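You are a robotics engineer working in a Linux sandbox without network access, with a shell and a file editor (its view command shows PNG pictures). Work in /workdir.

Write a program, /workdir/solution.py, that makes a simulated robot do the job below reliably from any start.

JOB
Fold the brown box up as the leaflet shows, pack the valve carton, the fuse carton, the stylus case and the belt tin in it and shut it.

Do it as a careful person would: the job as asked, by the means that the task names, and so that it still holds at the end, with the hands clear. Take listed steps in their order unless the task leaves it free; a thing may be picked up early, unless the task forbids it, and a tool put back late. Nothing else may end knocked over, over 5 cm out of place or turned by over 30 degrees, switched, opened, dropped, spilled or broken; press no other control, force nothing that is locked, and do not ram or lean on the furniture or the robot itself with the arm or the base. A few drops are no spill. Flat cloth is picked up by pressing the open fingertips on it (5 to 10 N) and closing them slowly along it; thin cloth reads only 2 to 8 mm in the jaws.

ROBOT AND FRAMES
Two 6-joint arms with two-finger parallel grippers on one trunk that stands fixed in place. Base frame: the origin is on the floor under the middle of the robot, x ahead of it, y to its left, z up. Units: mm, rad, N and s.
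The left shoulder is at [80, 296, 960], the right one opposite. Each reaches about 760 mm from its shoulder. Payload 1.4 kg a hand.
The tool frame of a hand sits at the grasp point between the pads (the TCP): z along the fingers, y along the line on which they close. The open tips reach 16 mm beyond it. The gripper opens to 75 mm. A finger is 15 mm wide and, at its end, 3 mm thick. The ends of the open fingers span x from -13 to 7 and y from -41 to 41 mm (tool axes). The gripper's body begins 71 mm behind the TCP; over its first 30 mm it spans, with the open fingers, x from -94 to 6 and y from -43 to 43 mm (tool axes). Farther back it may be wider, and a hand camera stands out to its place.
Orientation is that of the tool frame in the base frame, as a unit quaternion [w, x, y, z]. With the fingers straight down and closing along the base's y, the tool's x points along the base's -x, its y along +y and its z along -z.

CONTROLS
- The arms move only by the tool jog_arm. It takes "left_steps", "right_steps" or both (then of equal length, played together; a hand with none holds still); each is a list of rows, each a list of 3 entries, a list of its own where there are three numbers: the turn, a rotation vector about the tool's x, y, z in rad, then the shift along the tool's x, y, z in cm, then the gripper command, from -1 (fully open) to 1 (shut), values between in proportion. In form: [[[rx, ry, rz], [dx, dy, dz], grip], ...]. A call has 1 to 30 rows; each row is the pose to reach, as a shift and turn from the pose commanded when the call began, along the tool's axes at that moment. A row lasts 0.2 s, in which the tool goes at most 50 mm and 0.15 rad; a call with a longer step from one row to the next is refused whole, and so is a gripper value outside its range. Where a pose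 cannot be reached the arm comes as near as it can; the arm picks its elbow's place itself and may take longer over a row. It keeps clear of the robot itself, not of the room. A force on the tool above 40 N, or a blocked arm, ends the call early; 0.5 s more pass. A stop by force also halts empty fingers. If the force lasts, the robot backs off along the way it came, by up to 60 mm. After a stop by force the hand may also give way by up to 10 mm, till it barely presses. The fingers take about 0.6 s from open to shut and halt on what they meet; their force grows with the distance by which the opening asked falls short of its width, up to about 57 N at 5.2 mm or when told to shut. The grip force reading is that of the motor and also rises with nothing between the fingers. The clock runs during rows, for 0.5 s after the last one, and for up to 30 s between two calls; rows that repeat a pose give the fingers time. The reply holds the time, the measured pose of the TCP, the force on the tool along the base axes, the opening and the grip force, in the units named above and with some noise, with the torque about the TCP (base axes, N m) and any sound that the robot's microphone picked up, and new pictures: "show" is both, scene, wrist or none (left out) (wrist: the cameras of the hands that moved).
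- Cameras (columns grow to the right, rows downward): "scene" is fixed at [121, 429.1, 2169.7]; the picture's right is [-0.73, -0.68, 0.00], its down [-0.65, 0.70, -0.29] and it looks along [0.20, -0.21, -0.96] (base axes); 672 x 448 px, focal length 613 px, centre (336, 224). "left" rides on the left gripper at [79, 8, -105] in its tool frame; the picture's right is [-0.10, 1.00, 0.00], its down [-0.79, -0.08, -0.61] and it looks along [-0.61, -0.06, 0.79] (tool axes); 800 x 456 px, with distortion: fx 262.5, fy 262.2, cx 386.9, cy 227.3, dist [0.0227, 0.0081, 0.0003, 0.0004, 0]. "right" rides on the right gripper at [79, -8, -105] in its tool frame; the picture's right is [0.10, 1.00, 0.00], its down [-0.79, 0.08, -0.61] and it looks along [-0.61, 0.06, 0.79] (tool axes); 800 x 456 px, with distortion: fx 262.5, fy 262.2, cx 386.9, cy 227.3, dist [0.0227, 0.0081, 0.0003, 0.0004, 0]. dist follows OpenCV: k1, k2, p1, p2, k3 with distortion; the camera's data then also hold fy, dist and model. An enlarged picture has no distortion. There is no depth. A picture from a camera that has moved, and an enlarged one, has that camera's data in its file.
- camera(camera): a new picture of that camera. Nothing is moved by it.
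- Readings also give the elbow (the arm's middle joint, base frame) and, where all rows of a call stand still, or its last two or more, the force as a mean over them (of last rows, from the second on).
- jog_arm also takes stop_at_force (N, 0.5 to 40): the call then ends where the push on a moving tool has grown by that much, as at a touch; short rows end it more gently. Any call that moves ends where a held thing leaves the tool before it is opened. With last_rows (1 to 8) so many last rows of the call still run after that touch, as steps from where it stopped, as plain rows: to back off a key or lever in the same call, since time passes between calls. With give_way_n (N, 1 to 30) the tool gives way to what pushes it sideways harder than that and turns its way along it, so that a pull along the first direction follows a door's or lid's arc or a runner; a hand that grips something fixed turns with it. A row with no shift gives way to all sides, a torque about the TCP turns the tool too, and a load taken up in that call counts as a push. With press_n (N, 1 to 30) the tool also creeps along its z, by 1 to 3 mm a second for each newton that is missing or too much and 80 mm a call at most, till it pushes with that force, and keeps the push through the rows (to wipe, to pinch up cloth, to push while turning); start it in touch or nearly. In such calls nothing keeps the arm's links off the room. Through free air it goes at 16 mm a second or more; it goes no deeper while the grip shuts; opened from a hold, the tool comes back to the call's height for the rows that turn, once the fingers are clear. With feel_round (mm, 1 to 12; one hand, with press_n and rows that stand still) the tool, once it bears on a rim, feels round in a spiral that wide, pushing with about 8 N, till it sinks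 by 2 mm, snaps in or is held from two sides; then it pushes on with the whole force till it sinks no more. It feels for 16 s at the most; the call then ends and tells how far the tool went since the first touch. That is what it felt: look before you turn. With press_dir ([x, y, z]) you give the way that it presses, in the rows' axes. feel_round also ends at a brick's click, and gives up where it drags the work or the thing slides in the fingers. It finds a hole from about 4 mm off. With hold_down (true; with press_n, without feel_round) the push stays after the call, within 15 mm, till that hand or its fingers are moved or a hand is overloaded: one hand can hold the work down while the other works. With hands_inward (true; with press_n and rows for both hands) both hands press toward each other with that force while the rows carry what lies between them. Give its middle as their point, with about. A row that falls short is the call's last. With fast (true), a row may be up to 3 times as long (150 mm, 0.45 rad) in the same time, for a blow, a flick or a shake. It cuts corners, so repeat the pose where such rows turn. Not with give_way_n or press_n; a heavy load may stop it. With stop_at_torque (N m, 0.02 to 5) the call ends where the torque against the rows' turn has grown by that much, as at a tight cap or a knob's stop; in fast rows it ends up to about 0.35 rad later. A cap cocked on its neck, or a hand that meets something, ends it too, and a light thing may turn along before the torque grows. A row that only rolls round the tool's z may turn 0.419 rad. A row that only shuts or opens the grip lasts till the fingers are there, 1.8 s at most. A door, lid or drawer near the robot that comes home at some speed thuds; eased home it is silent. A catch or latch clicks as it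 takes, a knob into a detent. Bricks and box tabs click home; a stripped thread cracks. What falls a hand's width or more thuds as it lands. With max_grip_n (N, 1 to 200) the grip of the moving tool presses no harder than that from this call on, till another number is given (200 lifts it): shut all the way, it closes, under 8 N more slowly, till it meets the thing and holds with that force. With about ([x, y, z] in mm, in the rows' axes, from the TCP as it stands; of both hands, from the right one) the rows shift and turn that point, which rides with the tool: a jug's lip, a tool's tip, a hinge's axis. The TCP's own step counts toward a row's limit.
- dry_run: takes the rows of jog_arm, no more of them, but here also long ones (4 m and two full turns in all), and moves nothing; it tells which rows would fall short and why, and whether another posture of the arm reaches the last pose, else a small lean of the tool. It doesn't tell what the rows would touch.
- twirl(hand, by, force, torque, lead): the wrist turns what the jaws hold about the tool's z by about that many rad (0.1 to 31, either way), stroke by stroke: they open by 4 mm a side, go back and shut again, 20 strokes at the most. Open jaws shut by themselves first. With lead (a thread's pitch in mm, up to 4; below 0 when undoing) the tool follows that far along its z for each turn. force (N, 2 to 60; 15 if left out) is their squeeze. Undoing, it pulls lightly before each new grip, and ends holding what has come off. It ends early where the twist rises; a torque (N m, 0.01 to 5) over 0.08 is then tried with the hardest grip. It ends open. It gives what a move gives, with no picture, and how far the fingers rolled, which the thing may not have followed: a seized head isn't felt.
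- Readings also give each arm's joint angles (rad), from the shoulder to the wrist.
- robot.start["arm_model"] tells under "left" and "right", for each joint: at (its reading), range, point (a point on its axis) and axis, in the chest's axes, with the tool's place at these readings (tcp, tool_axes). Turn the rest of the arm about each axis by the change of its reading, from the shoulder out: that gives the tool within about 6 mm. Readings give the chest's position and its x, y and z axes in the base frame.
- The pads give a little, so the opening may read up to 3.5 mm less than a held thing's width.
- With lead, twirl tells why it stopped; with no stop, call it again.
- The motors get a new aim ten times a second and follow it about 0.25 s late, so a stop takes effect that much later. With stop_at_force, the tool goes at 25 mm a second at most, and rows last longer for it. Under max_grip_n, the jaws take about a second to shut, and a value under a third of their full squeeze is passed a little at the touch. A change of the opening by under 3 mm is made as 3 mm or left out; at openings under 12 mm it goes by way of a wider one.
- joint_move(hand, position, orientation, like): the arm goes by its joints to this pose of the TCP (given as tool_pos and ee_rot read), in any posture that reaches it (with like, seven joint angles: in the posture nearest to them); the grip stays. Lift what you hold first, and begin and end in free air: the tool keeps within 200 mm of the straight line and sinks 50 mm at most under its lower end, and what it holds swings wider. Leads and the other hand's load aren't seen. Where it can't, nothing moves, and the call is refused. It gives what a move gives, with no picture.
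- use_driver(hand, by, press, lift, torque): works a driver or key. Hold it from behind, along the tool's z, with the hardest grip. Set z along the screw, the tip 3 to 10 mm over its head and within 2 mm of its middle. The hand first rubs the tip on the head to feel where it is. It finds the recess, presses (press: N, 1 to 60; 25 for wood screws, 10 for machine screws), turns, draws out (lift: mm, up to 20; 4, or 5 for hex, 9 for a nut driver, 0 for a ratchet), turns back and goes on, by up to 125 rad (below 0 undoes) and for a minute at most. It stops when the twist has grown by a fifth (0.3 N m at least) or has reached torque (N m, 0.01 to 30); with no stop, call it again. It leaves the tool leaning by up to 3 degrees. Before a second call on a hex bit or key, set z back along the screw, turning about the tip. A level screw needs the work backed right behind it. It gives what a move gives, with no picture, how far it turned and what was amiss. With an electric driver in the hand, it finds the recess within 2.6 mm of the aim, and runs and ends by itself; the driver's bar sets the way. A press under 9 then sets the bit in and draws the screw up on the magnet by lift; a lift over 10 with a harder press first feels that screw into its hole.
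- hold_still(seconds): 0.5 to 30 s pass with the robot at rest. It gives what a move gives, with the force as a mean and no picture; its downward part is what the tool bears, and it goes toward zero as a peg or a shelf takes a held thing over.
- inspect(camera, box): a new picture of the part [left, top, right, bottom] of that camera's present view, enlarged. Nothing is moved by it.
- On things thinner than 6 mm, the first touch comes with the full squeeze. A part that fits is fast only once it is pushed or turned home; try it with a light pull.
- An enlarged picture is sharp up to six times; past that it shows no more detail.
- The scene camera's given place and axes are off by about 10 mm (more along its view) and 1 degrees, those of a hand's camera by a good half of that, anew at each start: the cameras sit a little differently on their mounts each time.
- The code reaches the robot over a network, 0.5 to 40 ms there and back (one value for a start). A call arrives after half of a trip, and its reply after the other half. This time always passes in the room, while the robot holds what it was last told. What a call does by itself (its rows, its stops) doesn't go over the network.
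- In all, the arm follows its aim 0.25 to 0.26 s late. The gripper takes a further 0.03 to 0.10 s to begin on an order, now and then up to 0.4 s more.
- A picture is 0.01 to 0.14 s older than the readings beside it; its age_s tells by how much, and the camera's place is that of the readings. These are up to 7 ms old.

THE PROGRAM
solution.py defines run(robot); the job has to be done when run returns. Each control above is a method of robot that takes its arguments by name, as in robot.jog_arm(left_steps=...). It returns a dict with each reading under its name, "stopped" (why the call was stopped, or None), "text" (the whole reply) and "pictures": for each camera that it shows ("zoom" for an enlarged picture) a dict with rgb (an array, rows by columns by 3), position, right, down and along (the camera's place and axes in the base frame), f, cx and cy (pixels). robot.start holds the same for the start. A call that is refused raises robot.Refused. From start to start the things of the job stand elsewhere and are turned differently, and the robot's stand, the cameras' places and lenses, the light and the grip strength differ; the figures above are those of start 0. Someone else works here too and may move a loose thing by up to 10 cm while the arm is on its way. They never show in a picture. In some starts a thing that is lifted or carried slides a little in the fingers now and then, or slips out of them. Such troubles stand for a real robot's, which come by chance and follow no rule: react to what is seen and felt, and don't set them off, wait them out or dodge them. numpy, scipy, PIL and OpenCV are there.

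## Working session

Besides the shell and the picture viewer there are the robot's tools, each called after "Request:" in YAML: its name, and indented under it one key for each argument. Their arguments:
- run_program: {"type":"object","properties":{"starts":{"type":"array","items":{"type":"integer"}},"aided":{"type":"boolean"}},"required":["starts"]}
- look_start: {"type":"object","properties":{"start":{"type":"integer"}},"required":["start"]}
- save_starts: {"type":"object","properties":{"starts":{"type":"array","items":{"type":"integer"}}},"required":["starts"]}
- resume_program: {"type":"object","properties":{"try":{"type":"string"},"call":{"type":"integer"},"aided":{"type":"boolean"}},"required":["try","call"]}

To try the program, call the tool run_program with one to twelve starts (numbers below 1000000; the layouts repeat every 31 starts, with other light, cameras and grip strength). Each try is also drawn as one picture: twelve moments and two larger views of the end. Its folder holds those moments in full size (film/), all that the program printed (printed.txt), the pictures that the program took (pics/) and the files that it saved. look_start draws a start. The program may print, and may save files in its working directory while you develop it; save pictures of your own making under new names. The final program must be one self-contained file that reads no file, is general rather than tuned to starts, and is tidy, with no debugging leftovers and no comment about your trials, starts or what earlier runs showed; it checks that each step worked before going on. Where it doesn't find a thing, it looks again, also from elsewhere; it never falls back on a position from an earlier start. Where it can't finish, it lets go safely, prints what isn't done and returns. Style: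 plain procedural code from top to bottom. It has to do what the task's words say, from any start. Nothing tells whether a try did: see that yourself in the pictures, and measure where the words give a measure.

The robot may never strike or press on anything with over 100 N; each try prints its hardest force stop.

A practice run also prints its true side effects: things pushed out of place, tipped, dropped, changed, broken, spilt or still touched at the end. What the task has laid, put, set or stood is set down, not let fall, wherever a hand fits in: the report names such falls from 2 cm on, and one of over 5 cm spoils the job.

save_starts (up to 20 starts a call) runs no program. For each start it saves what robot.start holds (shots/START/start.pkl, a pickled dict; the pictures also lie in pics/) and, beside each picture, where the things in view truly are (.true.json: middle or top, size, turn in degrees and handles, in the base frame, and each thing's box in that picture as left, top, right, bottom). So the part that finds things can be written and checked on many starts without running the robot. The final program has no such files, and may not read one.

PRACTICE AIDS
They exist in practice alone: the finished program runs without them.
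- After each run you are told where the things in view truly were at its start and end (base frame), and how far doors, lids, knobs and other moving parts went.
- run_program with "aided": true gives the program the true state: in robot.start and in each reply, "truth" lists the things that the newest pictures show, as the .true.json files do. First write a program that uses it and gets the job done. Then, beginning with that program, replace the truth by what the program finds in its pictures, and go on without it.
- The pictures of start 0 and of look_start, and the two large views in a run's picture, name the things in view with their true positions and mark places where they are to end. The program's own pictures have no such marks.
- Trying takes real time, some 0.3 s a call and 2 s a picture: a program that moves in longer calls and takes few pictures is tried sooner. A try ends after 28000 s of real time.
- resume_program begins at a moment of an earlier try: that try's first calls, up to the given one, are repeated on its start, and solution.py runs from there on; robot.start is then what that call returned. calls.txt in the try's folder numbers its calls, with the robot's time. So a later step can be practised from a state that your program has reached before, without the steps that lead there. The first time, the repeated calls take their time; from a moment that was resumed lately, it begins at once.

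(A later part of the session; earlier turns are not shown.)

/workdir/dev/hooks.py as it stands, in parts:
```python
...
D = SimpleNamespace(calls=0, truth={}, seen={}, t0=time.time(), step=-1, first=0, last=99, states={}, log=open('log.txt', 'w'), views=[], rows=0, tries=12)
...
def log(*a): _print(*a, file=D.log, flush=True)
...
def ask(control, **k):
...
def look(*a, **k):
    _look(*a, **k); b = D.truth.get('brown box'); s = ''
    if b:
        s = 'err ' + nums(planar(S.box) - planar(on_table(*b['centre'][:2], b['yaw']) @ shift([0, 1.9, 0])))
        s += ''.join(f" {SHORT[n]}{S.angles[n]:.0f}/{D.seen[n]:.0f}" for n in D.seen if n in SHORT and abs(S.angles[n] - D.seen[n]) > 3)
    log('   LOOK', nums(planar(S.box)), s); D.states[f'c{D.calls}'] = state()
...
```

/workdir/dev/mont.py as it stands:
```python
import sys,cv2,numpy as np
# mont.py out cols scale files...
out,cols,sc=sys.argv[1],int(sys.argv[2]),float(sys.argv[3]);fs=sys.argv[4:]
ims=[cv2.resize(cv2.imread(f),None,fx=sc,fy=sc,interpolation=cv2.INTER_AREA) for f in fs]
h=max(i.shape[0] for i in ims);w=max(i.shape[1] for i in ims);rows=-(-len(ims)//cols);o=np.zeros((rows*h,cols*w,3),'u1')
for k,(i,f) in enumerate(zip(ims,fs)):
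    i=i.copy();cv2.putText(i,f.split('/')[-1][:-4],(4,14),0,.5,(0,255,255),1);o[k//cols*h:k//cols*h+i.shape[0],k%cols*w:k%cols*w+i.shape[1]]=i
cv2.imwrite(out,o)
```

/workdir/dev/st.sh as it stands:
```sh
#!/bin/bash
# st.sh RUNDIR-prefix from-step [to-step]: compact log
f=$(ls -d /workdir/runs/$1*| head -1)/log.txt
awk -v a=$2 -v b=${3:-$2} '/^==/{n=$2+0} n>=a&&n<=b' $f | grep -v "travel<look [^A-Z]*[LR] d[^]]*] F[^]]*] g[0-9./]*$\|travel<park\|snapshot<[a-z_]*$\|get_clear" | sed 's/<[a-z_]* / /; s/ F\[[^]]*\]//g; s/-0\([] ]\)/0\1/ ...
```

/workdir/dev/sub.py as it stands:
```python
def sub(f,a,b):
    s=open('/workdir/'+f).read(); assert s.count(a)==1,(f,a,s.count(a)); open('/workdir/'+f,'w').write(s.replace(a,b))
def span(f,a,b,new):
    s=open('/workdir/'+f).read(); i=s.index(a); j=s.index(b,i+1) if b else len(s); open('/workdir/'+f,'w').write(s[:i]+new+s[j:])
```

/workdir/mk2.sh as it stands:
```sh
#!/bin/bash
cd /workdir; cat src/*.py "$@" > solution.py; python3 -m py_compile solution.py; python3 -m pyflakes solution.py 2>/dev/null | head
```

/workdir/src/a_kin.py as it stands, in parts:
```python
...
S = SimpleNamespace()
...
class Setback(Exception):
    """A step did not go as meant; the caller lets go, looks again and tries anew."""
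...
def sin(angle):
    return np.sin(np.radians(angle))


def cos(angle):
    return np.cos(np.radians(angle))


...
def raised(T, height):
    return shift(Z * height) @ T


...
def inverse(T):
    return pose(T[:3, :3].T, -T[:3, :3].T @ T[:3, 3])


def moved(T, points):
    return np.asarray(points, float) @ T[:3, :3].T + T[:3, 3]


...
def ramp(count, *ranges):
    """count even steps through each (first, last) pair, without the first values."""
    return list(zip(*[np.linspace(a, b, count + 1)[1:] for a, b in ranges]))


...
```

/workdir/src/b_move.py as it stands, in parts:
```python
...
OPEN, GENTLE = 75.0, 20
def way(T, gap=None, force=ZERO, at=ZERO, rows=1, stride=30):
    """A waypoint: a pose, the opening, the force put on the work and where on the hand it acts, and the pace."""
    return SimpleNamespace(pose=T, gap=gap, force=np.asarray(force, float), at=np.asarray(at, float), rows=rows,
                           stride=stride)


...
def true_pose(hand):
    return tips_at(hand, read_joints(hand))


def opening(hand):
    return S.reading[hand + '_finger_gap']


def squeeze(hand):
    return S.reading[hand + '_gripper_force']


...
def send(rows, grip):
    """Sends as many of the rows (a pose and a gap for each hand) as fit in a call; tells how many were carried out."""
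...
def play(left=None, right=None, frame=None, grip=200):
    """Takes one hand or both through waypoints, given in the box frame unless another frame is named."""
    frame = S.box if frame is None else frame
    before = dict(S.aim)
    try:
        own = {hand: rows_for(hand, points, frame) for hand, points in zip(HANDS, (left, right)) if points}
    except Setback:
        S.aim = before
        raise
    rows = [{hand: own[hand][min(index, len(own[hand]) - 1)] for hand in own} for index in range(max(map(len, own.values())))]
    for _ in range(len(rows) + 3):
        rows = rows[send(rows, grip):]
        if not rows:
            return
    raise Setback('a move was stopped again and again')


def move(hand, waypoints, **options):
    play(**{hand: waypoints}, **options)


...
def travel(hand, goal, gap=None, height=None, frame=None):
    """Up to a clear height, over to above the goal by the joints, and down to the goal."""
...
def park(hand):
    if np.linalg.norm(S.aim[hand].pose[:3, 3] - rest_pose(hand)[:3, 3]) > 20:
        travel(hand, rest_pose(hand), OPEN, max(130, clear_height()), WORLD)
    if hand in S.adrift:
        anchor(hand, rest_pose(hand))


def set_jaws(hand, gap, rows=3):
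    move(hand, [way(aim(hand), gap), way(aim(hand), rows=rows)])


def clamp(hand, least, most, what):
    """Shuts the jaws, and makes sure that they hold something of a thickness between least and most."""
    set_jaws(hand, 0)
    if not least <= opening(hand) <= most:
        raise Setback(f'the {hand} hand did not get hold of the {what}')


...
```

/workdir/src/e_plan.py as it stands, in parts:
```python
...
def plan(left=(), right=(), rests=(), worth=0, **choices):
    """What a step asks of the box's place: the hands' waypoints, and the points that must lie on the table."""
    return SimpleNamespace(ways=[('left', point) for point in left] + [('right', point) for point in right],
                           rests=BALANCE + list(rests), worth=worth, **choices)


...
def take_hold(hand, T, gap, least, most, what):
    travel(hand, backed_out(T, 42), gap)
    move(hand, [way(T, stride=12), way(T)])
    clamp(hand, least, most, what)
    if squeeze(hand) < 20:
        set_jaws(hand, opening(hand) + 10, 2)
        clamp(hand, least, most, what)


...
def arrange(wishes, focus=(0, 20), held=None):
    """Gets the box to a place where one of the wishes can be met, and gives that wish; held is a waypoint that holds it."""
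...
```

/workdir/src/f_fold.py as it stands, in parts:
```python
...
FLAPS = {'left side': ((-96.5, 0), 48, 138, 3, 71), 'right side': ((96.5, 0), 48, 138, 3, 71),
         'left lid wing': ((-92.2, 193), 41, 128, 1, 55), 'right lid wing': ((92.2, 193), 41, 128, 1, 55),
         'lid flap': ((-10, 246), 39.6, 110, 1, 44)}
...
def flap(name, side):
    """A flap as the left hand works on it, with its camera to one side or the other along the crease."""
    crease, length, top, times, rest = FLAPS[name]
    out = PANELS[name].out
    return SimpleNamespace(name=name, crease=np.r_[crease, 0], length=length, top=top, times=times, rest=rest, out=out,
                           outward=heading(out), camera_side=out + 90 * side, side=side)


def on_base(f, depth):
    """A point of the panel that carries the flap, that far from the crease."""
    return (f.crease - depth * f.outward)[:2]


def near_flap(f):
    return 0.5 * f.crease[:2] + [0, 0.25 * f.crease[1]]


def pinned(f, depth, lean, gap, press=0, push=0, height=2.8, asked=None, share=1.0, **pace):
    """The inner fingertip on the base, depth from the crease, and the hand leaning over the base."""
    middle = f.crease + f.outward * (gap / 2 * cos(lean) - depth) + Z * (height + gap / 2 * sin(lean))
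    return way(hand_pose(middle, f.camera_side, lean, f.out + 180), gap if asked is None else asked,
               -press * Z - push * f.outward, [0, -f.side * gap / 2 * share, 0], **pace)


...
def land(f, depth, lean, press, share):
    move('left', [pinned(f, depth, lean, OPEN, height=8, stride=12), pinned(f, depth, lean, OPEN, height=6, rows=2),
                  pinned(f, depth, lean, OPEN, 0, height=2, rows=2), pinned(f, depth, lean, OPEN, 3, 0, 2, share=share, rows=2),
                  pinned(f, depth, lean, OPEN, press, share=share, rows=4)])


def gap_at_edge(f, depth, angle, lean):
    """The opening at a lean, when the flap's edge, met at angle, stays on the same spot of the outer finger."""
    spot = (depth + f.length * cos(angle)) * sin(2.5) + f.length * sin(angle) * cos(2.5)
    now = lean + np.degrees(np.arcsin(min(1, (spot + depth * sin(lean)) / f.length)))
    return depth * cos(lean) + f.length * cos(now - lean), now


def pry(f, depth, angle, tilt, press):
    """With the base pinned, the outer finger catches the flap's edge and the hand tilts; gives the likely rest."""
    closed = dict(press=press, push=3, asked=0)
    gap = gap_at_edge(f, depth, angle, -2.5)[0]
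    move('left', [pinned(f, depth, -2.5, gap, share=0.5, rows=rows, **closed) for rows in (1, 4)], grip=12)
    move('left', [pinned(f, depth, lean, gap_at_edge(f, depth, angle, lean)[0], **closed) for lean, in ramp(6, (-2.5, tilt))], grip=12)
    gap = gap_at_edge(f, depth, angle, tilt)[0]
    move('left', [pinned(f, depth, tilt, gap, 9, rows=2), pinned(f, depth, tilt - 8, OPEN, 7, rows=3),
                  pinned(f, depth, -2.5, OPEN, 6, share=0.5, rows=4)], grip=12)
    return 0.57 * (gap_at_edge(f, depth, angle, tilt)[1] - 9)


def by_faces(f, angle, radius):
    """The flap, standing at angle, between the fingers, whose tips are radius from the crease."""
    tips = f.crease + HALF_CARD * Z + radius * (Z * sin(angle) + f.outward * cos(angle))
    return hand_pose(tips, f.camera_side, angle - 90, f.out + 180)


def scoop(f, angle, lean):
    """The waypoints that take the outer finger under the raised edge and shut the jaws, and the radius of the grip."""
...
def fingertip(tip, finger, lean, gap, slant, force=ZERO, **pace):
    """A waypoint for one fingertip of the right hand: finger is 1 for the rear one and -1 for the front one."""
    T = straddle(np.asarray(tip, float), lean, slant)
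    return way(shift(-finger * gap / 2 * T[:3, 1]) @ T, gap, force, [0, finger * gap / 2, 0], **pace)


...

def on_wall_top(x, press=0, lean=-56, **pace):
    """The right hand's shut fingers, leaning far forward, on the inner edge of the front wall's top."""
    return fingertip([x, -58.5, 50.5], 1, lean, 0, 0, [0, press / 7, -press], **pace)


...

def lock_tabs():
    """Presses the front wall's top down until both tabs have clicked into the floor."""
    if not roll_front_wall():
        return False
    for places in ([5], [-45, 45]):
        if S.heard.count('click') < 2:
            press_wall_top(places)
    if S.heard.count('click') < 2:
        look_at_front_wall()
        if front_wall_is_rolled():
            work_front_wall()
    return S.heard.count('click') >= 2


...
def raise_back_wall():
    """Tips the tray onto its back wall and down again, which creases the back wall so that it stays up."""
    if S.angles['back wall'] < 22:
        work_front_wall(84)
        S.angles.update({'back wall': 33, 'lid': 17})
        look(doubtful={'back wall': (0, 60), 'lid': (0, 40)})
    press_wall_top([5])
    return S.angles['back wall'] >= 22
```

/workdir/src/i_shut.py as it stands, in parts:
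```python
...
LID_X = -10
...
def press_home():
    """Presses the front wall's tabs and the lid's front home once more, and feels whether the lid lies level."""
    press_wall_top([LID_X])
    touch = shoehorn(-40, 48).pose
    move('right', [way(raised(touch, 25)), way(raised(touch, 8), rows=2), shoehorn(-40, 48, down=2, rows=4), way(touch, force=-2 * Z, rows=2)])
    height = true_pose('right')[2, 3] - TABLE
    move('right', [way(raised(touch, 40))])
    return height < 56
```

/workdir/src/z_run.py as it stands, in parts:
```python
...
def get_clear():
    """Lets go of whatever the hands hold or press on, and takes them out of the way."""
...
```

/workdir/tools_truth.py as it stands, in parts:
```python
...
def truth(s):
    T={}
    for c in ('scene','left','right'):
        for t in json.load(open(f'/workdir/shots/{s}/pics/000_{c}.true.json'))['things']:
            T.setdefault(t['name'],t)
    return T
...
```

```bash
cd /workdir; cat > /tmp/e2.py <<'EOF'
exec(open('dev/sub.py').read())
span('src/f_fold.py', 'def pry(', 'def by_faces', '''def pry(f, depth, angle, tilt, press):
    """With the base pinned, the outer finger catches the flap's edge and the hand tilts; gives the likely rest.

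    The tilt begins slowly, so that a finger that sticks on the table gets to the edge before it is too high for it.
    """
    def pinching(lean, press, **options):
        return pinned(f, depth, lean, gap_at_edge(f, depth, angle, lean)[0], press, 3, asked=0, **options)

    move('left', [pinching(-2.5, press, share=0.5, rows=rows) for rows in (1, 4)], grip=12)
    gap, now = gap_at_edge(f, depth, angle, tilt)
    move('left', [pinching(4, press, rows=11)] + [pinching(lean, press) for lean, in ramp(5, (4, tilt))]
         + [pinching(tilt + 1, press - 3, rows=2), pinned(f, depth, tilt, gap, 9, rows=2), pinned(f, depth, tilt - 8, OPEN, 7, rows=3),
            pinned(f, depth, -2.5, OPEN, 6, share=0.5, rows=4)], grip=12)
    return 0.57 * (now - 9)


''')
sub('src/b_move.py', '''    for _ in range(len(rows) + 3):
        rows = rows[send(rows, grip):]
        if not rows:
            return
    raise Setback('a move was stopped again and again')
''', '''    stalled = False
    while rows:
        done = send(rows, grip)
        rows, stalled = rows[max(done, stalled):], not done
''')
sub('src/b_move.py', '''    """Takes one hand or both through waypoints, given in the box frame unless another frame is named."""''',
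'''    """Takes one hand or both through waypoints, in the box frame unless another is named; a row stopped twice is passed."""''')
sub('src/b_move.py', '''    """Shuts the jaws, and makes sure that they hold something of a thickness between least and most."""
    set_jaws(hand, 0)
''', '''    """Shuts the jaws, anew if they halt softly, and makes sure that they hold something between least and most thick."""
    set_jaws(hand, 0)
    if squeeze(hand) < 14:
        set_jaws(hand, opening(hand) + 7, 2)
        set_jaws(hand, 0)
''')
sub('src/e_plan.py', '''    clamp(hand, least, most, what)
    if squeeze(hand) < 20:
        set_jaws(hand, opening(hand) + 10, 2)
        clamp(hand, least, most, what)
''', '''    clamp(hand, least, most, what)
''')
span('src/f_fold.py', 'def on_wall_top(', 'def lock_tabs', '''def on_wall_top(x, press=0, lean=-56, over=2, **pace):
    """The right hand's shut fingers, leaning far forward, on the front wall's top with their tips over its inner edge."""
    return fingertip([x, over - 60.5, 52 - over * cos(lean) / sin(-lean)], 1, lean, 0, 0, [0, press / 7, -press], **pace)


def press_wall_top(places):
    """Presses the front wall's top at each place, given as its x and how far the tips reach over the edge."""
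    lean = arrange([plan(right=[way(raised(on_wall_top(x, 0, lean, over).pose, up), 0) for x, over in places for up in (0, 25)],
                         rests=[(x, -69) for x, _ in places], worth=worth, lean=lean) for lean, worth in ((-56, 0), (-45, -5))]).lean
    park('left')
    travel('right', raised(on_wall_top(places[0][0], 0, lean).pose, 22), 0, 100)
    for x, over in places:
        T = on_wall_top(x, 0, lean, over).pose
        move('right', [way(raised(T, 14), stride=15), way(T, rows=3)] + [on_wall_top(x, 23, lean, over, rows=rows) for rows in (8, 3)])
        move('right', [way(T, rows=4), way(raised(T, 24), rows=2)])


''')
sub('src/f_fold.py', "for places in ([5], [-45, 45]):", "for places in ([(5, 3)], [(5, 9)], [(-45, 5), (45, 5)]):")
sub('src/f_fold.py', "    press_wall_top([5])\n    return S.angles['back wall']", "    press_wall_top([(5, 2), (5, 9)])\n    return S.angles['back wall']")
sub('src/i_shut.py', "press_wall_top([LID_X])", "press_wall_top([(LID_X, 2)])")
EOF
python3 /tmp/e2.py; python3 dev/mkres.py 091_start55@9,091_start45@10,091_start47@7 9 9 2>&1 | tail; cat dev/mkres.py | head -40
```

```text
resume 091_start55 call 379
resume 091_start45 call 421
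resume 091_start47 call 241
"""mkres.py RUN[@FIRST[:CALL]][,RUN...] FIRST[:CALL] [LAST] [TRIES] [files]: solution.py that goes on from step FIRST of those runs (or from the look at CALL)"""
import sys,pickle,zlib,base64,glob,os
last=int(sys.argv[3]) if len(sys.argv)>3 else 99
tries=int(sys.argv[4]) if len(sys.argv)>4 else 6
items=[]
for name in sys.argv[1].split(','):
    name,_,own=name.partition('@')
    run=sorted(glob.glob(f'/workdir/runs/{name}*'),key=len)[0];first,_,call=(own or sys.argv[2]).partition(':');first=int(first)
    blob=pickle.load(open(run+'/states.pkl','rb'))[0]['c'+call if call else first]
    st=pickle.loads(zlib.decompress(blob));items.append((first,base64.b64encode(blob)))
    print('resume',os.path.basename(run),'call',st[1])
open('/workdir/dev/resume.py','w').write(f'''
_begin = begin
def begin(robot):
    items = [(first, pickle.loads(zlib.decompress(base64.b64decode(blob)))) for first, blob in {items!r}]
    D.first, (st, D.calls, D.seen, S.reading) = min(items, key=lambda i: sum(np.abs(np.subtract(i[1][3][k], robot.start[k])).sum() for k in ('left_tool_pos', 'right_tool_pos', 'time')))
    vars(S).update(st); S.robot = robot; D.last, D.tries = {last}, {tries}
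    S.packed = dict(vars(S).get('packed', {{}})); vars(S).setdefault('places', {{}}); vars(S).setdefault('grey', {{h: np.array([157., 149, 129]) for h in HANDS}})
    for k, v in NEW_STATE.items(): vars(S).setdefault(k, v)
''')
os.system('/workdir/mk2.sh dev/hooks.py '+' '.join(sys.argv[5:])+' dev/resume.py')
```

```bash
cd /workdir; sed -i 's/D.last, D.tries = {last}, {tries}/D.last, D.tries = {last} or D.first, {tries}/' dev/mkres.py; python3 dev/mkres.py 091_start55@9,091_start45@10,091_start47@7,090_start4@2,090_start6@2 9 0 12
```

```text
resume 091_start55 call 379
resume 091_start45 call 421
resume 091_start47 call 241
resume 090_start4 call 77
resume 090_start6 call 64
```

Request:
resume_program:
  try: "091_start55"
  call: 379
  aided: true

```text
start 55: the program ran to its end; ended at 1036 s after 51 calls; force stops 0; side effects: none; picture: runs/092_start55/film.png
truly, at the start (base frame, mm): brown box middle [513.0, 82.0, 741.0], turned 11.0 degrees; valve carton middle [443.0, -376.0, 762.0], turned 5.0 degrees; brown box inside top [513.0, 83.0, 743.0], turned 11.0 degrees; fuse carton middle [470.0, -306.0, 762.0], turned -11.0 degrees; stylus case middle [437.0, -235.0, 760.0], turned 11.0 degrees; belt tin middle [469.0, -161.0, 759.0], turned -2.0 degrees; brown box left side middle [394.0, 59.0, 741.0], turned to 0.0 degrees (shut 90.0, open 0.0); brown box left back ear middle [377.0, 150.0, 741.0], turned to 0.0 degrees (shut 90.0, open 0.0); brown box left front ear middle [413.0, -35.0, 741.0], turned to -0.0 degrees (shut 90.0, open 0.0); brown box left lid wing middle [370.0, 242.0, 741.0], turned to 0.0 degrees (shut 90.0, open 0.0); brown box back wall middle [495.0, 173.0, 741.0], turned to -0.0 degrees (shut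 90.0, open 0.0); brown box front wall middle [531.0, -10.0, 741.0], turned to -0.0 degrees (shut 90.0, open 0.0); brown box wall top middle [536.0, -37.0, 741.0], turned to -0.0 degrees (shut 90.0, open 0.0); brown box lid middle [478.0, 260.0, 741.0], turned to -0.0 degrees (shut 90.0, open 0.0); brown box inner wall middle [541.0, -63.0, 741.0], turned to -0.0 degrees (shut 90.0, open 0.0); brown box lid flap middle [463.0, 342.0, 741.0], turned to 0.0 degrees (shut 90.0, open 0.0)
truly, at the end (base frame, mm): brown box middle [498.0, 161.0, 741.0], turned 32.0 degrees; valve carton middle [443.0, -376.0, 762.0], turned 5.0 degrees; brown box inside top [497.0, 163.0, 743.0], turned 32.0 degrees; fuse carton middle [470.0, -306.0, 762.0], turned -11.0 degrees; stylus case middle [437.0, -235.0, 760.0], turned 11.0 degrees; belt tin middle [469.0, -161.0, 759.0], turned -2.0 degrees; brown box lid flap middle [364.0, 380.0, 758.0], turned to 54.5 degrees (shut 90.0, open 0.0); brown box left lid wing middle [324.0, 271.0, 760.0], turned to 93.3 degrees (shut 90.0, open 0.0); brown box lid middle [403.0, 316.0, 742.0], turned to 0.1 degrees (shut 90.0, open 0.0); brown box right lid wing middle [478.0, 366.0, 760.0], turned to 95.2 degrees (shut 90.0, open 0.0); brown box left back ear middle [400.0, 185.0, 766.0], turned to 77.6 degrees (shut 90.0, open 0.0); order board middle [456.0, -261.0, 745.0], turned -2.0 degrees; brown box back wall middle [449.0, 241.0, 741.0], turned to -0.0 degrees (shut 90.0, open 0.0); brown box right back ear middle [520.0, 259.0, 766.0], turned to 77.2 degrees (shut 90.0, open 0.0); brown box left side middle [415.0, 111.0, 766.0], turned to 88.8 degrees (shut 90.0, open 0.0); brown box right side middle [580.0, 212.0, 766.0], turned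 to 88.8 degrees (shut 90.0, open 0.0)
truly, parts that move: brown box left side turns from 90 (shut) to 0 (open) degrees: 0 at the start, 0 to 135.8 on the way, 88.8 at the end; brown box left back ear turns from 90 (shut) to 0 (open) degrees: 0 at the start, -1.7 to 139.5 on the way, 77.6 at the end; brown box left front ear turns from 90 (shut) to 0 (open) degrees: -0 at the start, -1.6 to 139.6 on the way, 89.6 at the end; brown box left lid wing turns from 90 (shut) to 0 (open) degrees: 0 at the start, 0 to 167.2 on the way, 93.3 at the end; brown box back wall turns from 90 (shut) to 0 (open) degrees: -0 at the start, -0.8 to 1.9 on the way, -0 at the end; brown box front wall turns from 90 (shut) to 0 (open) degrees: -0 at the start, -4.2 to 91.4 on the way, 89.4 at the end; brown box wall top turns from 90 (shut) to 0 (open) degrees: -0 at the start, -0.2 to 93.1 on the way, 81.7 at the end; brown box lid turns from 90 (shut) to 0 (open) degrees: -0 at the start, -0.9 to 2.2 on the way, 0.1 at the end
9:50 real 647s cpu 10s
```

```bash
cd /workdir; dev/st.sh 092_start55 9 9 | grep -v "PLAN\|raise_flap\|travel" | cut -c1-100
```

```text
== 9 fold the lid's flap
#381 land L d[-5 1 -3] g74 
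#382 pry L d[-6 3 -3] g72.2/15
#383 pry L d[-4 4 0] g74 brown[499 158 742 32 0]
#384 land L d[-2 2 -2] g74 
#385 pry L d[-3 4 -3] g72.2/14
#386 pry L d[-2 3 0] g74 brown[498 160 742 32 0]
   fit match 0.75 support 132 doubt 0.3 {'FL': (18, 3.1)}
   fit match 0.84 support 139 doubt 0.4 {'FL': (18, 3.4)}
   fit match 0.68 support 125 doubt 0.4 {'FL': (18, 4.0)}
   fit match 0.77 support 159 doubt 0.3 {'FL': (18, 5.1)}
   fit match 0.79 support 183 doubt 0.3 {'FL': (18, 4.1)}
   LOOK [496 165 32] err [-1 4 0] LW90/94
#399 land L d[-2 1 -2] g75 
#400 pry L d[-3 2 -2] g66.6/15
#401 pry L d[-2 2 0] g74 FL8
   fit match 0.86 support 151 doubt 0.2 {'FL': (18, 3.1)}
   fit match 0.82 support 134 doubt 0.4 {'FL': (18, 4.9)}
   fit match 0.83 support 151 doubt 0.5 {'FL': (18, 3.1)}
   fit match 0.80 support 161 doubt 0.4 {'FL': (18, 3.9)}
   fit match 0.80 support 187 doubt 0.4 {'FL': (18, 3.9)}
   LOOK [495 166 32] err [-2 4 0] LW90/94 RW99/95 FL18/8
#414 land L d[-4 1 -3] g74 
#415 pry L d[-5 1 -3] g66.2/15
#416 pry L d[-4 4 0] g75 brown[498 162 742 32 0] FL30
   fit match 0.79 support 140 doubt 0.3 {'FL': (30, 1.5)}
   LOOK [492 165 32] err [-5 1 0]
#421 fold_flap L d[-1 -3 4] g2.2/46 brown[500 161 741 31 0] FL65 LID2
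#422 set_jaws L d[-1 -3 3] g2.2/46
#423 fold_flap L d[0 -3 3] g2.2/46 FL67
#424 fold_flap L d[0 -1 1] g2.2/46 brown[500 163 742 32 0] FL108 LID0
#425 fold_flap L d[-2 -1 0] g2.2/46 brown[498 161 742 32 0] FL70
#426 set_jaws L d[-3 -2 1] g30 FL54
#427 leave_hold L d[-1 -1 2] g30 
   fit match 0.79 support 140 doubt 0.3 {'FL': (55, 0.8)}
   LOOK [493 165 32] err [-4 2 0]
   !! 9:50 real 647s cpu 10s
```

```bash
cd /workdir; cat > dev/x_pry.py <<'EOF'
def pry(f, depth, angle, tilt, press):
    def pinching(lean, press, **options):
        return pinned(f, depth, lean, gap_at_edge(f, depth, angle, lean)[0], press, 3, asked=0, **options)
    def snap(): ask('inspect', camera='left', box=[250, 200, 530, 360])
    snap()
    move('left', [pinching(-2.5, press, share=0.5, rows=rows) for rows in (1, 4)], grip=12)
    snap()
    for lean, share in ((-1.2,0.6),(0.1,0.7),(1.4,0.8),(2.7,0.9),(4,1)):
        move('left', [pinching(lean, press, share=share, rows=2)], grip=12)
        T = inverse(S.box) @ true_pose('left'); log('  tips', moved(T, [[0, s * opening('left') / 2, 0] for s in (-1, 1)]).round(1).tolist())
        if lean in (0.1, 4): snap()
    raise RuntimeError('dev: enough')
EOF
python3 dev/mkres.py 091_start55@9 9 0 12 dev/x_pry.py
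```

```text
resume 091_start55 call 379
```

Request:
resume_program:
  try: "091_start55"
  call: 379
  aided: true

```text
start 55: the program ran to its end; ended at 927 s after 12 calls; force stops 0; side effects: spares box lid is still touched; picture: runs/093_start55/film.png
truly, at the start (base frame, mm): brown box middle [513.0, 82.0, 741.0], turned 11.0 degrees; valve carton middle [443.0, -376.0, 762.0], turned 5.0 degrees; brown box inside top [513.0, 83.0, 743.0], turned 11.0 degrees; fuse carton middle [470.0, -306.0, 762.0], turned -11.0 degrees; stylus case middle [437.0, -235.0, 760.0], turned 11.0 degrees; belt tin middle [469.0, -161.0, 759.0], turned -2.0 degrees; brown box left side middle [394.0, 59.0, 741.0], turned to 0.0 degrees (shut 90.0, open 0.0); brown box left back ear middle [377.0, 150.0, 741.0], turned to 0.0 degrees (shut 90.0, open 0.0); brown box left front ear middle [413.0, -35.0, 741.0], turned to -0.0 degrees (shut 90.0, open 0.0); brown box left lid wing middle [370.0, 242.0, 741.0], turned to 0.0 degrees (shut 90.0, open 0.0); brown box back wall middle [495.0, 173.0, 741.0], turned to -0.0 degrees (shut 90.0, open 0.0); brown box front wall middle [531.0, -10.0, 741.0], turned to -0.0 degrees (shut 90.0, open 0.0); brown box wall top middle [536.0, -37.0, 741.0], turned to -0.0 degrees (shut 90.0, open 0.0); brown box lid middle [478.0, 260.0, 741.0], turned to -0.0 degrees (shut 90.0, open 0.0); brown box inner wall middle [541.0, -63.0, 741.0], turned to -0.0 degrees (shut 90.0, open 0.0); brown box lid flap middle [463.0, 342.0, 741.0], turned to 0.0 degrees (shut 90.0, open 0.0)
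truly, at the end (base frame, mm): brown box middle [499.0, 158.0, 742.0], turned 32.0 degrees; valve carton middle [443.0, -376.0, 762.0], turned 5.0 degrees; brown box inside top [498.0, 160.0, 743.0], turned 32.0 degrees; fuse carton middle [470.0, -306.0, 762.0], turned -11.0 degrees; stylus case middle [437.0, -235.0, 760.0], turned 11.0 degrees; belt tin middle [469.0, -161.0, 759.0], turned -2.0 degrees; brown box lid flap middle [361.0, 384.0, 741.0], turned to 0.1 degrees (shut 90.0, open 0.0); brown box lid middle [404.0, 313.0, 741.0], turned to 0.0 degrees (shut 90.0, open 0.0); brown box left lid wing middle [325.0, 268.0, 759.0], turned to 93.3 degrees (shut 90.0, open 0.0); brown box right lid wing middle [480.0, 362.0, 759.0], turned to 95.3 degrees (shut 90.0, open 0.0); brown box back wall middle [450.0, 238.0, 742.0], turned to -0.0 degrees (shut 90.0, open 0.0); brown box left back ear middle [401.0, 182.0, 766.0], turned to 77.8 degrees (shut 90.0, open 0.0); brown box right back ear middle [522.0, 256.0, 766.0], turned to 77.4 degrees (shut 90.0, open 0.0); brown box left side middle [416.0, 108.0, 766.0], turned to 88.8 degrees (shut 90.0, open 0.0); brown box right side middle [582.0, 209.0, 766.0], turned to 88.8 degrees (shut 90.0, open 0.0); brown box inner wall middle [532.0, 105.0, 767.0], turned to 97.4 degrees (shut 90.0, open 0.0)
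truly, parts that move: brown box left side turns from 90 (shut) to 0 (open) degrees: 0 at the start, 0 to 88.8 on the way, 88.8 at the end; brown box left back ear turns from 90 (shut) to 0 (open) degrees: 0 at the start, 0 to 77.8 on the way, 77.8 at the end; brown box left front ear turns from 90 (shut) to 0 (open) degrees: -0 at the start, -0 to -0 on the way, -0 at the end; brown box left lid wing turns from 90 (shut) to 0 (open) degrees: 0 at the start, 0 to 93.3 on the way, 93.3 at the end; brown box back wall turns from 90 (shut) to 0 (open) degrees: -0 at the start, -0.1 to -0 on the way, -0 at the end; brown box front wall turns from 90 (shut) to 0 (open) degrees: -0 at the start, -0 to -0 on the way, -0 at the end; brown box wall top turns from 90 (shut) to 0 (open) degrees: -0 at the start, -0 to 81.7 on the way, 81.7 at the end; brown box lid turns from 90 (shut) to 0 (open) degrees: -0 at the start, -0 to -0 on the way, 0 at the end
enough tries
 real 11s cpu 1s
```

```bash
cd /workdir; cat runs/093_start55/log.txt | cut -c1-130; ls runs/093_start55/pics | head; python3 dev/mont.py pics/m.png 2 0.6 runs/093_start55/pics/*zoom*.png
```

```text
== 9 fold the lid's flap
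   PLAN [496 159 32] margin 22 worth 0 180
#380 travel<raise_flap L d[-6 1 0] F[-3 -0 1] g74.7/0
#381 land<raise_flap L d[-4 2 -2] F[3 1 16] g74.7/0
#382 snap<pry
#383 pry<raise_flap L d[-5 3 -3] F[-1 8 14] g72.5/15
#384 snap<pry
#385 pry<raise_flap L d[-5 3 -3] F[0 8 14] g72.5/15
  tips [[-15.3, 219.1, 0.3], [-15.4, 291.6, -2.6]]
#386 pry<raise_flap L d[-5 3 -3] F[-0 8 15] g72.5/14
  tips [[-15.3, 219.0, 0.3], [-15.5, 291.5, -1.6]]
#387 snap<pry
#388 pry<raise_flap L d[-5 -2 -2] F[-2 2 15] g58.1/4
  tips [[-14.8, 221.2, 0.9], [-15.2, 279.3, 2.2]]
#389 pry<raise_flap L d[-4 -6 -2] F[3 -1 14] g44.4/2
  tips [[-13.9, 223.5, 1.3], [-14.3, 267.9, 2.5]]
#390 pry<raise_flap L d[-4 -11 -3] F[0 -2 13] g31.1/1 brown[499 158 742 32 0]
  tips [[-14.0, 226.0, 1.3], [-14.4, 257.0, 2.3]]
#391 snap<pry
   !! enough tries
   !!  real 11s cpu 1s
430_left.json
430_left.png
433_zoom.json
433_zoom.png
435_zoom.json
435_zoom.png
438_zoom.json
438_zoom.png
442_zoom.json
442_zoom.png
```

View /workdir/pics/m.png

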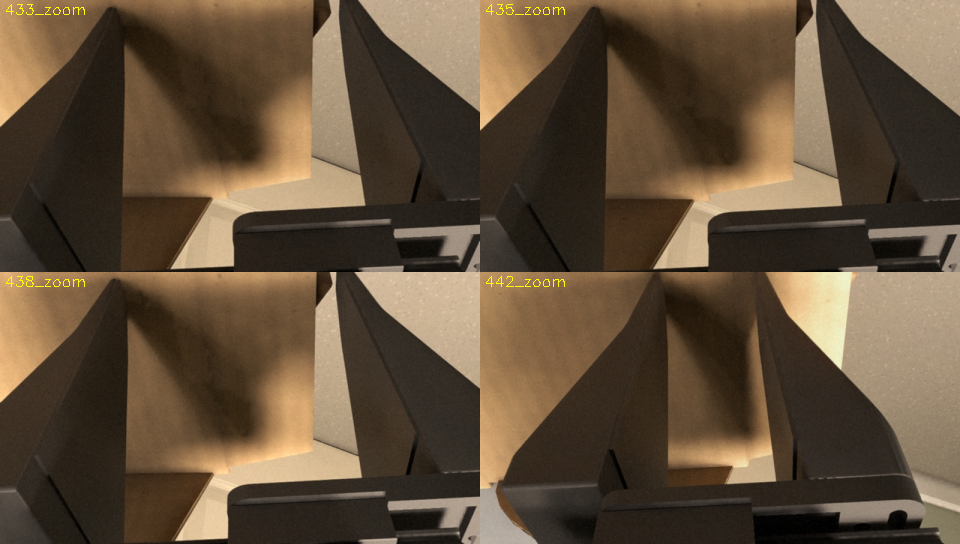

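```bash
cd /workdir; cat > dev/x_pry.py <<'EOF'
def trial(f, depth, variant):
    angle = 0
    def pinching(lean, press, push=3, **options):
        return pinned(f, depth, lean, gap_at_edge(f, depth, angle, lean)[0], press, push, asked=0, **options)
    gap = gap_at_edge(f, depth, angle, -2.5)[0]
    land(f, depth, -2.5, 19, 0.4)
    if variant == 'base':
        move('left', [pinching(-2.5, 19, share=0.5, rows=rows) for rows in (1, 4)], grip=12)
    if variant == 'pos':
        move('left', [pinned(f, depth, -2.5, gap - 4, 19, 3, share=0.5, rows=rows) for rows in (2, 3)], grip=35)
    if variant == 'pos8':
        move('left', [pinned(f, depth, -2.5, gap - 8, 19, 3, share=0.7, rows=rows) for rows in (2, 3)], grip=35)
    if variant == 'g17':
        move('left', [pinching(-2.5, 19, share=0.5, rows=rows) for rows in (1, 4)], grip=17)
    if variant == 'light':
        move('left', [pinned(f, depth, -2.5, OPEN, 11, share=0.4, rows=2)] + [pinned(f, depth, -2.5, gap - 5, 11, 3, share=0.5, rows=rows) for rows in (2, 3)], grip=35)
        move('left', [pinned(f, depth, -2.5, gap - 5, 19, 3, share=0.5, rows=3)], grip=35)
    g1 = opening('left'), squeeze('left')
    T = inverse(S.box) @ true_pose('left'); tips = moved(T, [[0, s * f.side * opening('left') / 2, 0] for s in (-1, 1)])
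    move('left', [pinching(4.5, 19, rows=11), pinching(5, 19)], grip=12)
    D.out.append(f"{variant}:{(tips - f.crease) @ f.outward} g{g1[0]:.0f}/{g1[1]:.0f}>{opening('left'):.0f} a{D.truth['brown box ' + f.name]['now']:.0f}")
    move('left', [pinned(f, depth, 0, OPEN, 7, rows=3), pinned(f, depth, -2.5, OPEN, height=4, rows=3), pinned(f, depth, -2.5, OPEN, height=20)], grip=12)

def raise_flap(name):
    depth = min(27, OPEN - FLAPS[name][1] - 7)
    wishes = [plan([pinned(f, depth, -2.5, OPEN), pinned(f, depth, 34, 45), pinned(f, depth, -2.5, OPEN, height=30)]
                   + scoop(f, 24, 15)[0][1::5], rests=[on_base(f, depth - 8), on_base(f, 60)], flap=f)
              for f in (flap(name, 1), flap(name, -1))]
    f = arrange(wishes, near_flap(wishes[0].flap)).flap
    park('right'); D.out = []
    for rep in range(2):
        for variant in ('base', 'pos', 'pos8', 'g17', 'light'):
            travel('left', pinned(f, depth, -2.5, OPEN, height=30).pose, OPEN)
            try: trial(f, depth, variant)
            except Setback as e: D.out.append(variant + ' stop'); get_clear()
            look(focus=near_flap(f))
    log('RESULT', '\n   '.join(D.out))
    raise RuntimeError('dev: enough')
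EOF
python3 dev/mkres.py 091_start55@9,090_start4@2,090_start6@2,090_start22@1,091_start34@1 9 0 12 dev/x_pry.py
```

```text
resume 091_start55 call 379
resume 090_start4 call 77
resume 090_start6 call 64
resume 090_start22 call 37
resume 091_start34 call 37
```

Request:
resume_program:
  try: "091_start55"
  call: 379
  aided: true

```text
start 55: the program ran to its end; ended at 1068 s after 72 calls; force stops 0; side effects: none; picture: runs/094_start55/film.png
truly, at the start (base frame, mm): brown box middle [513.0, 82.0, 741.0], turned 11.0 degrees; valve carton middle [443.0, -376.0, 762.0], turned 5.0 degrees; brown box inside top [513.0, 83.0, 743.0], turned 11.0 degrees; fuse carton middle [470.0, -306.0, 762.0], turned -11.0 degrees; stylus case middle [437.0, -235.0, 760.0], turned 11.0 degrees; belt tin middle [469.0, -161.0, 759.0], turned -2.0 degrees; brown box left side middle [394.0, 59.0, 741.0], turned to 0.0 degrees (shut 90.0, open 0.0); brown box left back ear middle [377.0, 150.0, 741.0], turned to 0.0 degrees (shut 90.0, open 0.0); brown box left front ear middle [413.0, -35.0, 741.0], turned to -0.0 degrees (shut 90.0, open 0.0); brown box left lid wing middle [370.0, 242.0, 741.0], turned to 0.0 degrees (shut 90.0, open 0.0); brown box back wall middle [495.0, 173.0, 741.0], turned to -0.0 degrees (shut 90.0, open 0.0); brown box front wall middle [531.0, -10.0, 741.0], turned to -0.0 degrees (shut 90.0, open 0.0); brown box wall top middle [536.0, -37.0, 741.0], turned to -0.0 degrees (shut 90.0, open 0.0); brown box lid middle [478.0, 260.0, 741.0], turned to -0.0 degrees (shut 90.0, open 0.0); brown box inner wall middle [541.0, -63.0, 741.0], turned to -0.0 degrees (shut 90.0, open 0.0); brown box lid flap middle [463.0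, 342.0, 741.0], turned to 0.0 degrees (shut 90.0, open 0.0)
truly, at the end (base frame, mm): brown box middle [496.0, 158.0, 742.0], turned 32.0 degrees; valve carton middle [443.0, -376.0, 762.0], turned 5.0 degrees; brown box inside top [495.0, 160.0, 743.0], turned 32.0 degrees; fuse carton middle [470.0, -306.0, 762.0], turned -11.0 degrees; stylus case middle [437.0, -235.0, 760.0], turned 11.0 degrees; belt tin middle [469.0, -161.0, 759.0], turned -2.0 degrees; brown box left lid wing middle [322.0, 267.0, 759.0], turned to 93.3 degrees (shut 90.0, open 0.0); brown box lid middle [400.0, 312.0, 741.0], turned to 0.0 degrees (shut 90.0, open 0.0); brown box lid flap middle [356.0, 383.0, 742.0], turned to 0.5 degrees (shut 90.0, open 0.0); brown box right lid wing middle [476.0, 363.0, 759.0], turned to 95.2 degrees (shut 90.0, open 0.0); brown box left back ear middle [398.0, 182.0, 766.0], turned to 77.6 degrees (shut 90.0, open 0.0); brown box back wall middle [447.0, 238.0, 742.0], turned to -0.0 degrees (shut 90.0, open 0.0); brown box right back ear middle [518.0, 256.0, 766.0], turned to 77.2 degrees (shut 90.0, open 0.0); brown box left side middle [413.0, 107.0, 766.0], turned to 88.8 degrees (shut 90.0, open 0.0); brown box right side middle [578.0, 209.0, 766.0], turned to 88.8 degrees (shut 90.0, open 0.0); brown box wall top middle [531.0, 102.0, 790.0], turned to 81.7 degrees (shut 90.0, open 0.0)
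truly, parts that move: brown box left side turns from 90 (shut) to 0 (open) degrees: 0 at the start, 0 to 88.8 on the way, 88.8 at the end; brown box left back ear turns from 90 (shut) to 0 (open) degrees: 0 at the start, 0 to 77.8 on the way, 77.6 at the end; brown box left front ear turns from 90 (shut) to 0 (open) degrees: -0 at the start, -0 to -0 on the way, -0 at the end; brown box left lid wing turns from 90 (shut) to 0 (open) degrees: 0 at the start, 0 to 93.3 on the way, 93.3 at the end; brown box back wall turns from 90 (shut) to 0 (open) degrees: -0 at the start, -0.1 to -0 on the way, -0 at the end; brown box front wall turns from 90 (shut) to 0 (open) degrees: -0 at the start, -0 to -0 on the way, -0 at the end; brown box wall top turns from 90 (shut) to 0 (open) degrees: -0 at the start, -0 to 81.7 on the way, 81.7 at the end; brown box lid turns from 90 (shut) to 0 (open) degrees: -0 at the start, -0 to -0 on the way, 0 at the end
enough tries
 real 103s cpu 7s
```

Request:
resume_program:
  try: "090_start6"
  call: 64
  aided: true

```text
start 6: the program ran to its end; ended at 383 s after 72 calls; force stops 0; side effects: none; picture: runs/095_start6/film.png
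truly, at the start (base frame, mm): brown box middle [475.0, 269.0, 741.0], turned -13.0 degrees; valve carton middle [328.0, -46.0, 762.0], turned -86.0 degrees; brown box inside top [475.0, 271.0, 743.0], turned -13.0 degrees; fuse carton middle [397.0, -74.0, 762.0], turned -101.0 degrees; stylus case middle [469.0, -42.0, 760.0], turned -80.0 degrees; belt tin middle [542.0, -75.0, 759.0], turned -92.0 degrees; brown box left side middle [357.0, 297.0, 741.0], turned to 0.0 degrees (shut 90.0, open 0.0); brown box left front ear middle [336.0, 204.0, 741.0], turned to -0.0 degrees (shut 90.0, open 0.0); brown box left back ear middle [379.0, 387.0, 741.0], turned to 0.0 degrees (shut 90.0, open 0.0); brown box front wall middle [454.0, 178.0, 741.0], turned to -0.0 degrees (shut 90.0, open 0.0); brown box wall top middle [448.0, 152.0, 741.0], turned to -0.0 degrees (shut 90.0, open 0.0); brown box back wall middle [496.0, 360.0, 741.0], turned to -0.0 degrees (shut 90.0, open 0.0); brown box inner wall middle [441.0, 126.0, 741.0], turned to -0.0 degrees (shut 90.0, open 0.0); brown box left lid wing middle [409.0, 474.0, 741.0], turned to 0.0 degrees (shut 90.0, open 0.0); brown box lid middle [516.0, 446.0, 741.0], turned to -0.0 degrees (shut 90.0, open 0.0); brown box right side middle [592.0, 242.0, 741.0], turned to 0.0 degrees (shut 90.0, open 0.0)
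truly, at the end (base frame, mm): brown box middle [368.0, 295.0, 741.0], turned -18.0 degrees; valve carton middle [328.0, -46.0, 762.0], turned -86.0 degrees; brown box inside top [369.0, 296.0, 743.0], turned -18.0 degrees; fuse carton middle [397.0, -74.0, 762.0], turned -101.0 degrees; stylus case middle [469.0, -42.0, 760.0], turned -80.0 degrees; belt tin middle [542.0, -75.0, 759.0], turned -92.0 degrees; brown box front wall middle [340.0, 206.0, 742.0], turned to 0.0 degrees (shut 90.0, open 0.0); brown box left side middle [271.0, 326.0, 765.0], turned to 76.0 degrees (shut 90.0, open 0.0); brown box right side middle [483.0, 258.0, 742.0], turned to 0.6 degrees (shut 90.0, open 0.0); brown box back wall middle [397.0, 383.0, 742.0], turned to 0.0 degrees (shut 90.0, open 0.0); brown box wall top middle [332.0, 180.0, 742.0], turned to -0.0 degrees (shut 90.0, open 0.0); brown box right front ear middle [454.0, 167.0, 742.0], turned to 0.5 degrees (shut 90.0, open 0.0); brown box right back ear middle [512.0, 346.0, 742.0], turned to 0.2 degrees (shut 90.0, open 0.0); brown box left back ear middle [299.0, 414.0, 765.0], turned to -1.2 degrees (shut 90.0, open 0.0); brown box inner wall middle [323.0, 154.0, 742.0], turned to -0.0 degrees (shut 90.0, open 0.0); brown box lid middle [424.0, 467.0, 742.0], turned to -0.0 degrees (shut 90.0, open 0.0)
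truly, parts that move: brown box left side turns from 90 (shut) to 0 (open) degrees: 0 at the start, 0 to 135.9 on the way, 76 at the end; brown box left front ear turns from 90 (shut) to 0 (open) degrees: -0 at the start, -1.8 to -0 on the way, -1.2 at the end; brown box left back ear turns from 90 (shut) to 0 (open) degrees: 0 at the start, -1.8 to 0.1 on the way, -1.2 at the end; brown box front wall turns from 90 (shut) to 0 (open) degrees: -0 at the start, -0 to 0.5 on the way, 0 at the end; brown box wall top turns from 90 (shut) to 0 (open) degrees: -0 at the start, -0 to -0 on the way, -0 at the end; brown box back wall turns from 90 (shut) to 0 (open) degrees: -0 at the start, -0.5 to 0.1 on the way, 0 at the end; brown box inner wall turns from 90 (shut) to 0 (open) degrees: -0 at the start, -0 to -0 on the way, -0 at the end; brown box left lid wing turns from 90 (shut) to 0 (open) degrees: 0 at the start, 0 to 0.1 on the way, 0.1 at the end
enough tries
 real 208s cpu 7s
```

Request:
resume_program:
  try: "090_start22"
  call: 37
  aided: true

```text
start 22: the program ran to its end; ended at 329 s after 81 calls; force stops 0; side effects: none; picture: runs/096_start22/film.png
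truly, at the start (base frame, mm): brown box middle [507.0, 144.0, 741.0], turned -23.0 degrees; valve carton middle [597.0, -176.0, 762.0], turned 85.0 degrees; brown box inside top [508.0, 146.0, 743.0], turned -23.0 degrees; fuse carton middle [533.0, -139.0, 762.0], turned 70.0 degrees; stylus case middle [458.0, -160.0, 760.0], turned 91.0 degrees; belt tin middle [390.0, -116.0, 759.0], turned 79.0 degrees; brown box left side middle [396.0, 191.0, 741.0], turned to 0.0 degrees (shut 90.0, open 0.0); brown box left front ear middle [359.0, 103.0, 741.0], turned to -0.0 degrees (shut 90.0, open 0.0); brown box left back ear middle [432.0, 276.0, 741.0], turned to 0.0 degrees (shut 90.0, open 0.0); brown box front wall middle [471.0, 58.0, 741.0], turned to -0.0 degrees (shut 90.0, open 0.0); brown box wall top middle [460.0, 33.0, 741.0], turned to -0.0 degrees (shut 90.0, open 0.0); brown box inner wall middle [450.0, 8.0, 741.0], turned to -0.0 degrees (shut 90.0, open 0.0); brown box back wall middle [543.0, 230.0, 741.0], turned to -0.0 degrees (shut 90.0, open 0.0); brown box left lid wing middle [477.0, 356.0, 741.0], turned to 0.0 degrees (shut 90.0, open 0.0); brown box lid middle [577.0, 311.0, 741.0], turned to -0.0 degrees (shut 90.0, open 0.0); brown box right side middle [618.0, 97.0, 741.0], turned to 0.0 degrees (shut 90.0, open 0.0)
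truly, at the end (base frame, mm): brown box middle [479.0, 159.0, 741.0], turned -23.0 degrees; valve carton middle [597.0, -176.0, 762.0], turned 85.0 degrees; brown box inside top [479.0, 161.0, 743.0], turned -23.0 degrees; fuse carton middle [533.0, -139.0, 762.0], turned 70.0 degrees; stylus case middle [458.0, -160.0, 760.0], turned 91.0 degrees; belt tin middle [390.0, -116.0, 759.0], turned 79.0 degrees; brown box left side middle [367.0, 205.0, 742.0], turned to 0.3 degrees (shut 90.0, open 0.0); brown box left back ear middle [403.0, 291.0, 742.0], turned to 0.3 degrees (shut 90.0, open 0.0); brown box left front ear middle [331.0, 117.0, 742.0], turned to -0.0 degrees (shut 90.0, open 0.0); brown box front wall middle [443.0, 73.0, 742.0], turned to 0.0 degrees (shut 90.0, open 0.0); brown box back wall middle [515.0, 245.0, 742.0], turned to 0.0 degrees (shut 90.0, open 0.0); brown box wall top middle [433.0, 48.0, 742.0], turned to -0.0 degrees (shut 90.0, open 0.0); brown box inner wall middle [422.0, 23.0, 742.0], turned to -0.0 degrees (shut 90.0, open 0.0); brown box left lid wing middle [448.0, 371.0, 742.0], turned to 0.1 degrees (shut 90.0, open 0.0); brown box right side middle [590.0, 113.0, 742.0], turned to 0.3 degrees (shut 90.0, open 0.0); brown box lid middle [548.0, 326.0, 742.0], turned to -0.0 degrees (shut 90.0, open 0.0)
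truly, parts that move: brown box left side turns from 90 (shut) to 0 (open) degrees: 0 at the start, 0 to 11.9 on the way, 0.3 at the end; brown box left front ear turns from 90 (shut) to 0 (open) degrees: -0 at the start, -0 to -0 on the way, -0 at the end; brown box left back ear turns from 90 (shut) to 0 (open) degrees: 0 at the start, 0 to 0.3 on the way, 0.3 at the end; brown box front wall turns from 90 (shut) to 0 (open) degrees: -0 at the start, -0 to 0.3 on the way, 0 at the end; brown box wall top turns from 90 (shut) to 0 (open) degrees: -0 at the start, -0 to -0 on the way, -0 at the end; brown box inner wall turns from 90 (shut) to 0 (open) degrees: -0 at the start, -0 to -0 on the way, -0 at the end; brown box back wall turns from 90 (shut) to 0 (open) degrees: -0 at the start, -0 to 0.1 on the way, 0 at the end; brown box left lid wing turns from 90 (shut) to 0 (open) degrees: 0 at the start, 0 to 0.1 on the way, 0.1 at the end
enough tries
 real 175s cpu 8s
```

```bash
cd /workdir; for r in runs/09[456]_*; do echo $r; grep -A10 RESULT $r/log.txt | head -10; done
```

```text
runs/094_start55
RESULT base:[-27.  45.] g72/15>44 a0
   pos:[-24.  43.] g68/26>25 a0
   pos8:[-23.  38.] g61/12>61 a11
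   g17:[-25.  39.] g64/14>62 a10
   light:[-25.  39.] g64/14>64 a11
   base:[-27.  39.] g66/15>64 a10
   pos:[-26.  40.] g66/18>64 a10
   pos8:[-22.  39.] g61/15>60 a12
   g17:[-27.  39.] g66/16>63 a9
   light:[-23.  38.] g62/3>61 a12
runs/095_start6
RESULT base:[-20.  45.] g65/14>64 a11
   pos:[-19.  45.] g64/0>63 a10
   pos8:[-17.  44.] g60/4>58 a10
   g17:[-18.  45.] g63/13>62 a10
   light:[-19.  44.] g63/0>61 a9
   base:[-21.  44.] g64/10>64 a10
   pos:[-20.  44.] g63/0>62 a10
   pos8:[-19.  44.] g62/15>62 a11
   g17:[-20.  44.] g64/10>63 a10
   light:[-19.  44.] g63/0>62 a10
runs/096_start22
RESULT base:[-16.  49.] g65/8>64 a11
   pos:[-15.  50.] g65/8>64 a12
   pos8:[-15.  46.] g62/7>61 a10
   g17:[-17.  48.] g65/16>64 a11
   light:[-15.  49.] g64/6>63 a12
   base:[-16.  48.] g65/11>64 a10
   pos:[-16.  49.] g64/3>64 a12
   pos8:[-12.  50.] g62/10>61 a12
   g17:[-17.  48.] g65/15>64 a11
   light:[-14.  49.] g63/2>62 a11
```

```bash
cd /workdir; cat > /tmp/e3.py <<'EOF'
exec(open('dev/sub.py').read())
span('src/f_fold.py', 'def pry(', 'def by_faces', '''def pry(f, depth, angle, tilt, press):
    """With the base pinned, the outer finger catches the flap's edge and the hand tilts; gives the likely rest.

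    A finger that sticks on the table short of the edge is eased and drawn in harder.
    """
    def pinching(lean, press, **options):
        return pinned(f, depth, lean, gap_at_edge(f, depth, angle, lean)[0], press, 3, asked=0, **options)

    gap = gap_at_edge(f, depth, angle, -2.5)[0]
    move('left', [pinching(-2.5, press, share=0.5, rows=rows) for rows in (1, 4)], grip=12)
    if opening('left') > gap + 0.5:
        move('left', [pinned(f, depth, -2.5, OPEN, 11, share=0.4, rows=2)]
             + [pinned(f, depth, -2.5, gap - 5, force, 3, share=0.5, rows=rows) for force, rows in ((11, 2), (11, 5), (press, 3))], grip=35)
    gap, now = gap_at_edge(f, depth, angle, tilt)
    move('left', [pinching(4, press, rows=6)] + [pinching(lean, press) for lean, in ramp(5, (4, tilt))]
         + [pinching(tilt + 1, press - 3, rows=2), pinned(f, depth, tilt, gap, 9, rows=2), pinned(f, depth, tilt - 8, OPEN, 7, rows=3),
            pinned(f, depth, -2.5, OPEN, 6, share=0.5, rows=4)], grip=12)
    return 0.57 * (now - 9)


''')
EOF
python3 /tmp/e3.py; python3 dev/mkres.py 091_start55@9,090_start4@2,090_start6@2,090_start22@1,091_start45@10,091_start47@7 9 0 12
```

```text
resume 091_start55 call 379
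resume 090_start4 call 77
resume 090_start6 call 64
resume 090_start22 call 37
resume 091_start45 call 421
resume 091_start47 call 241
```

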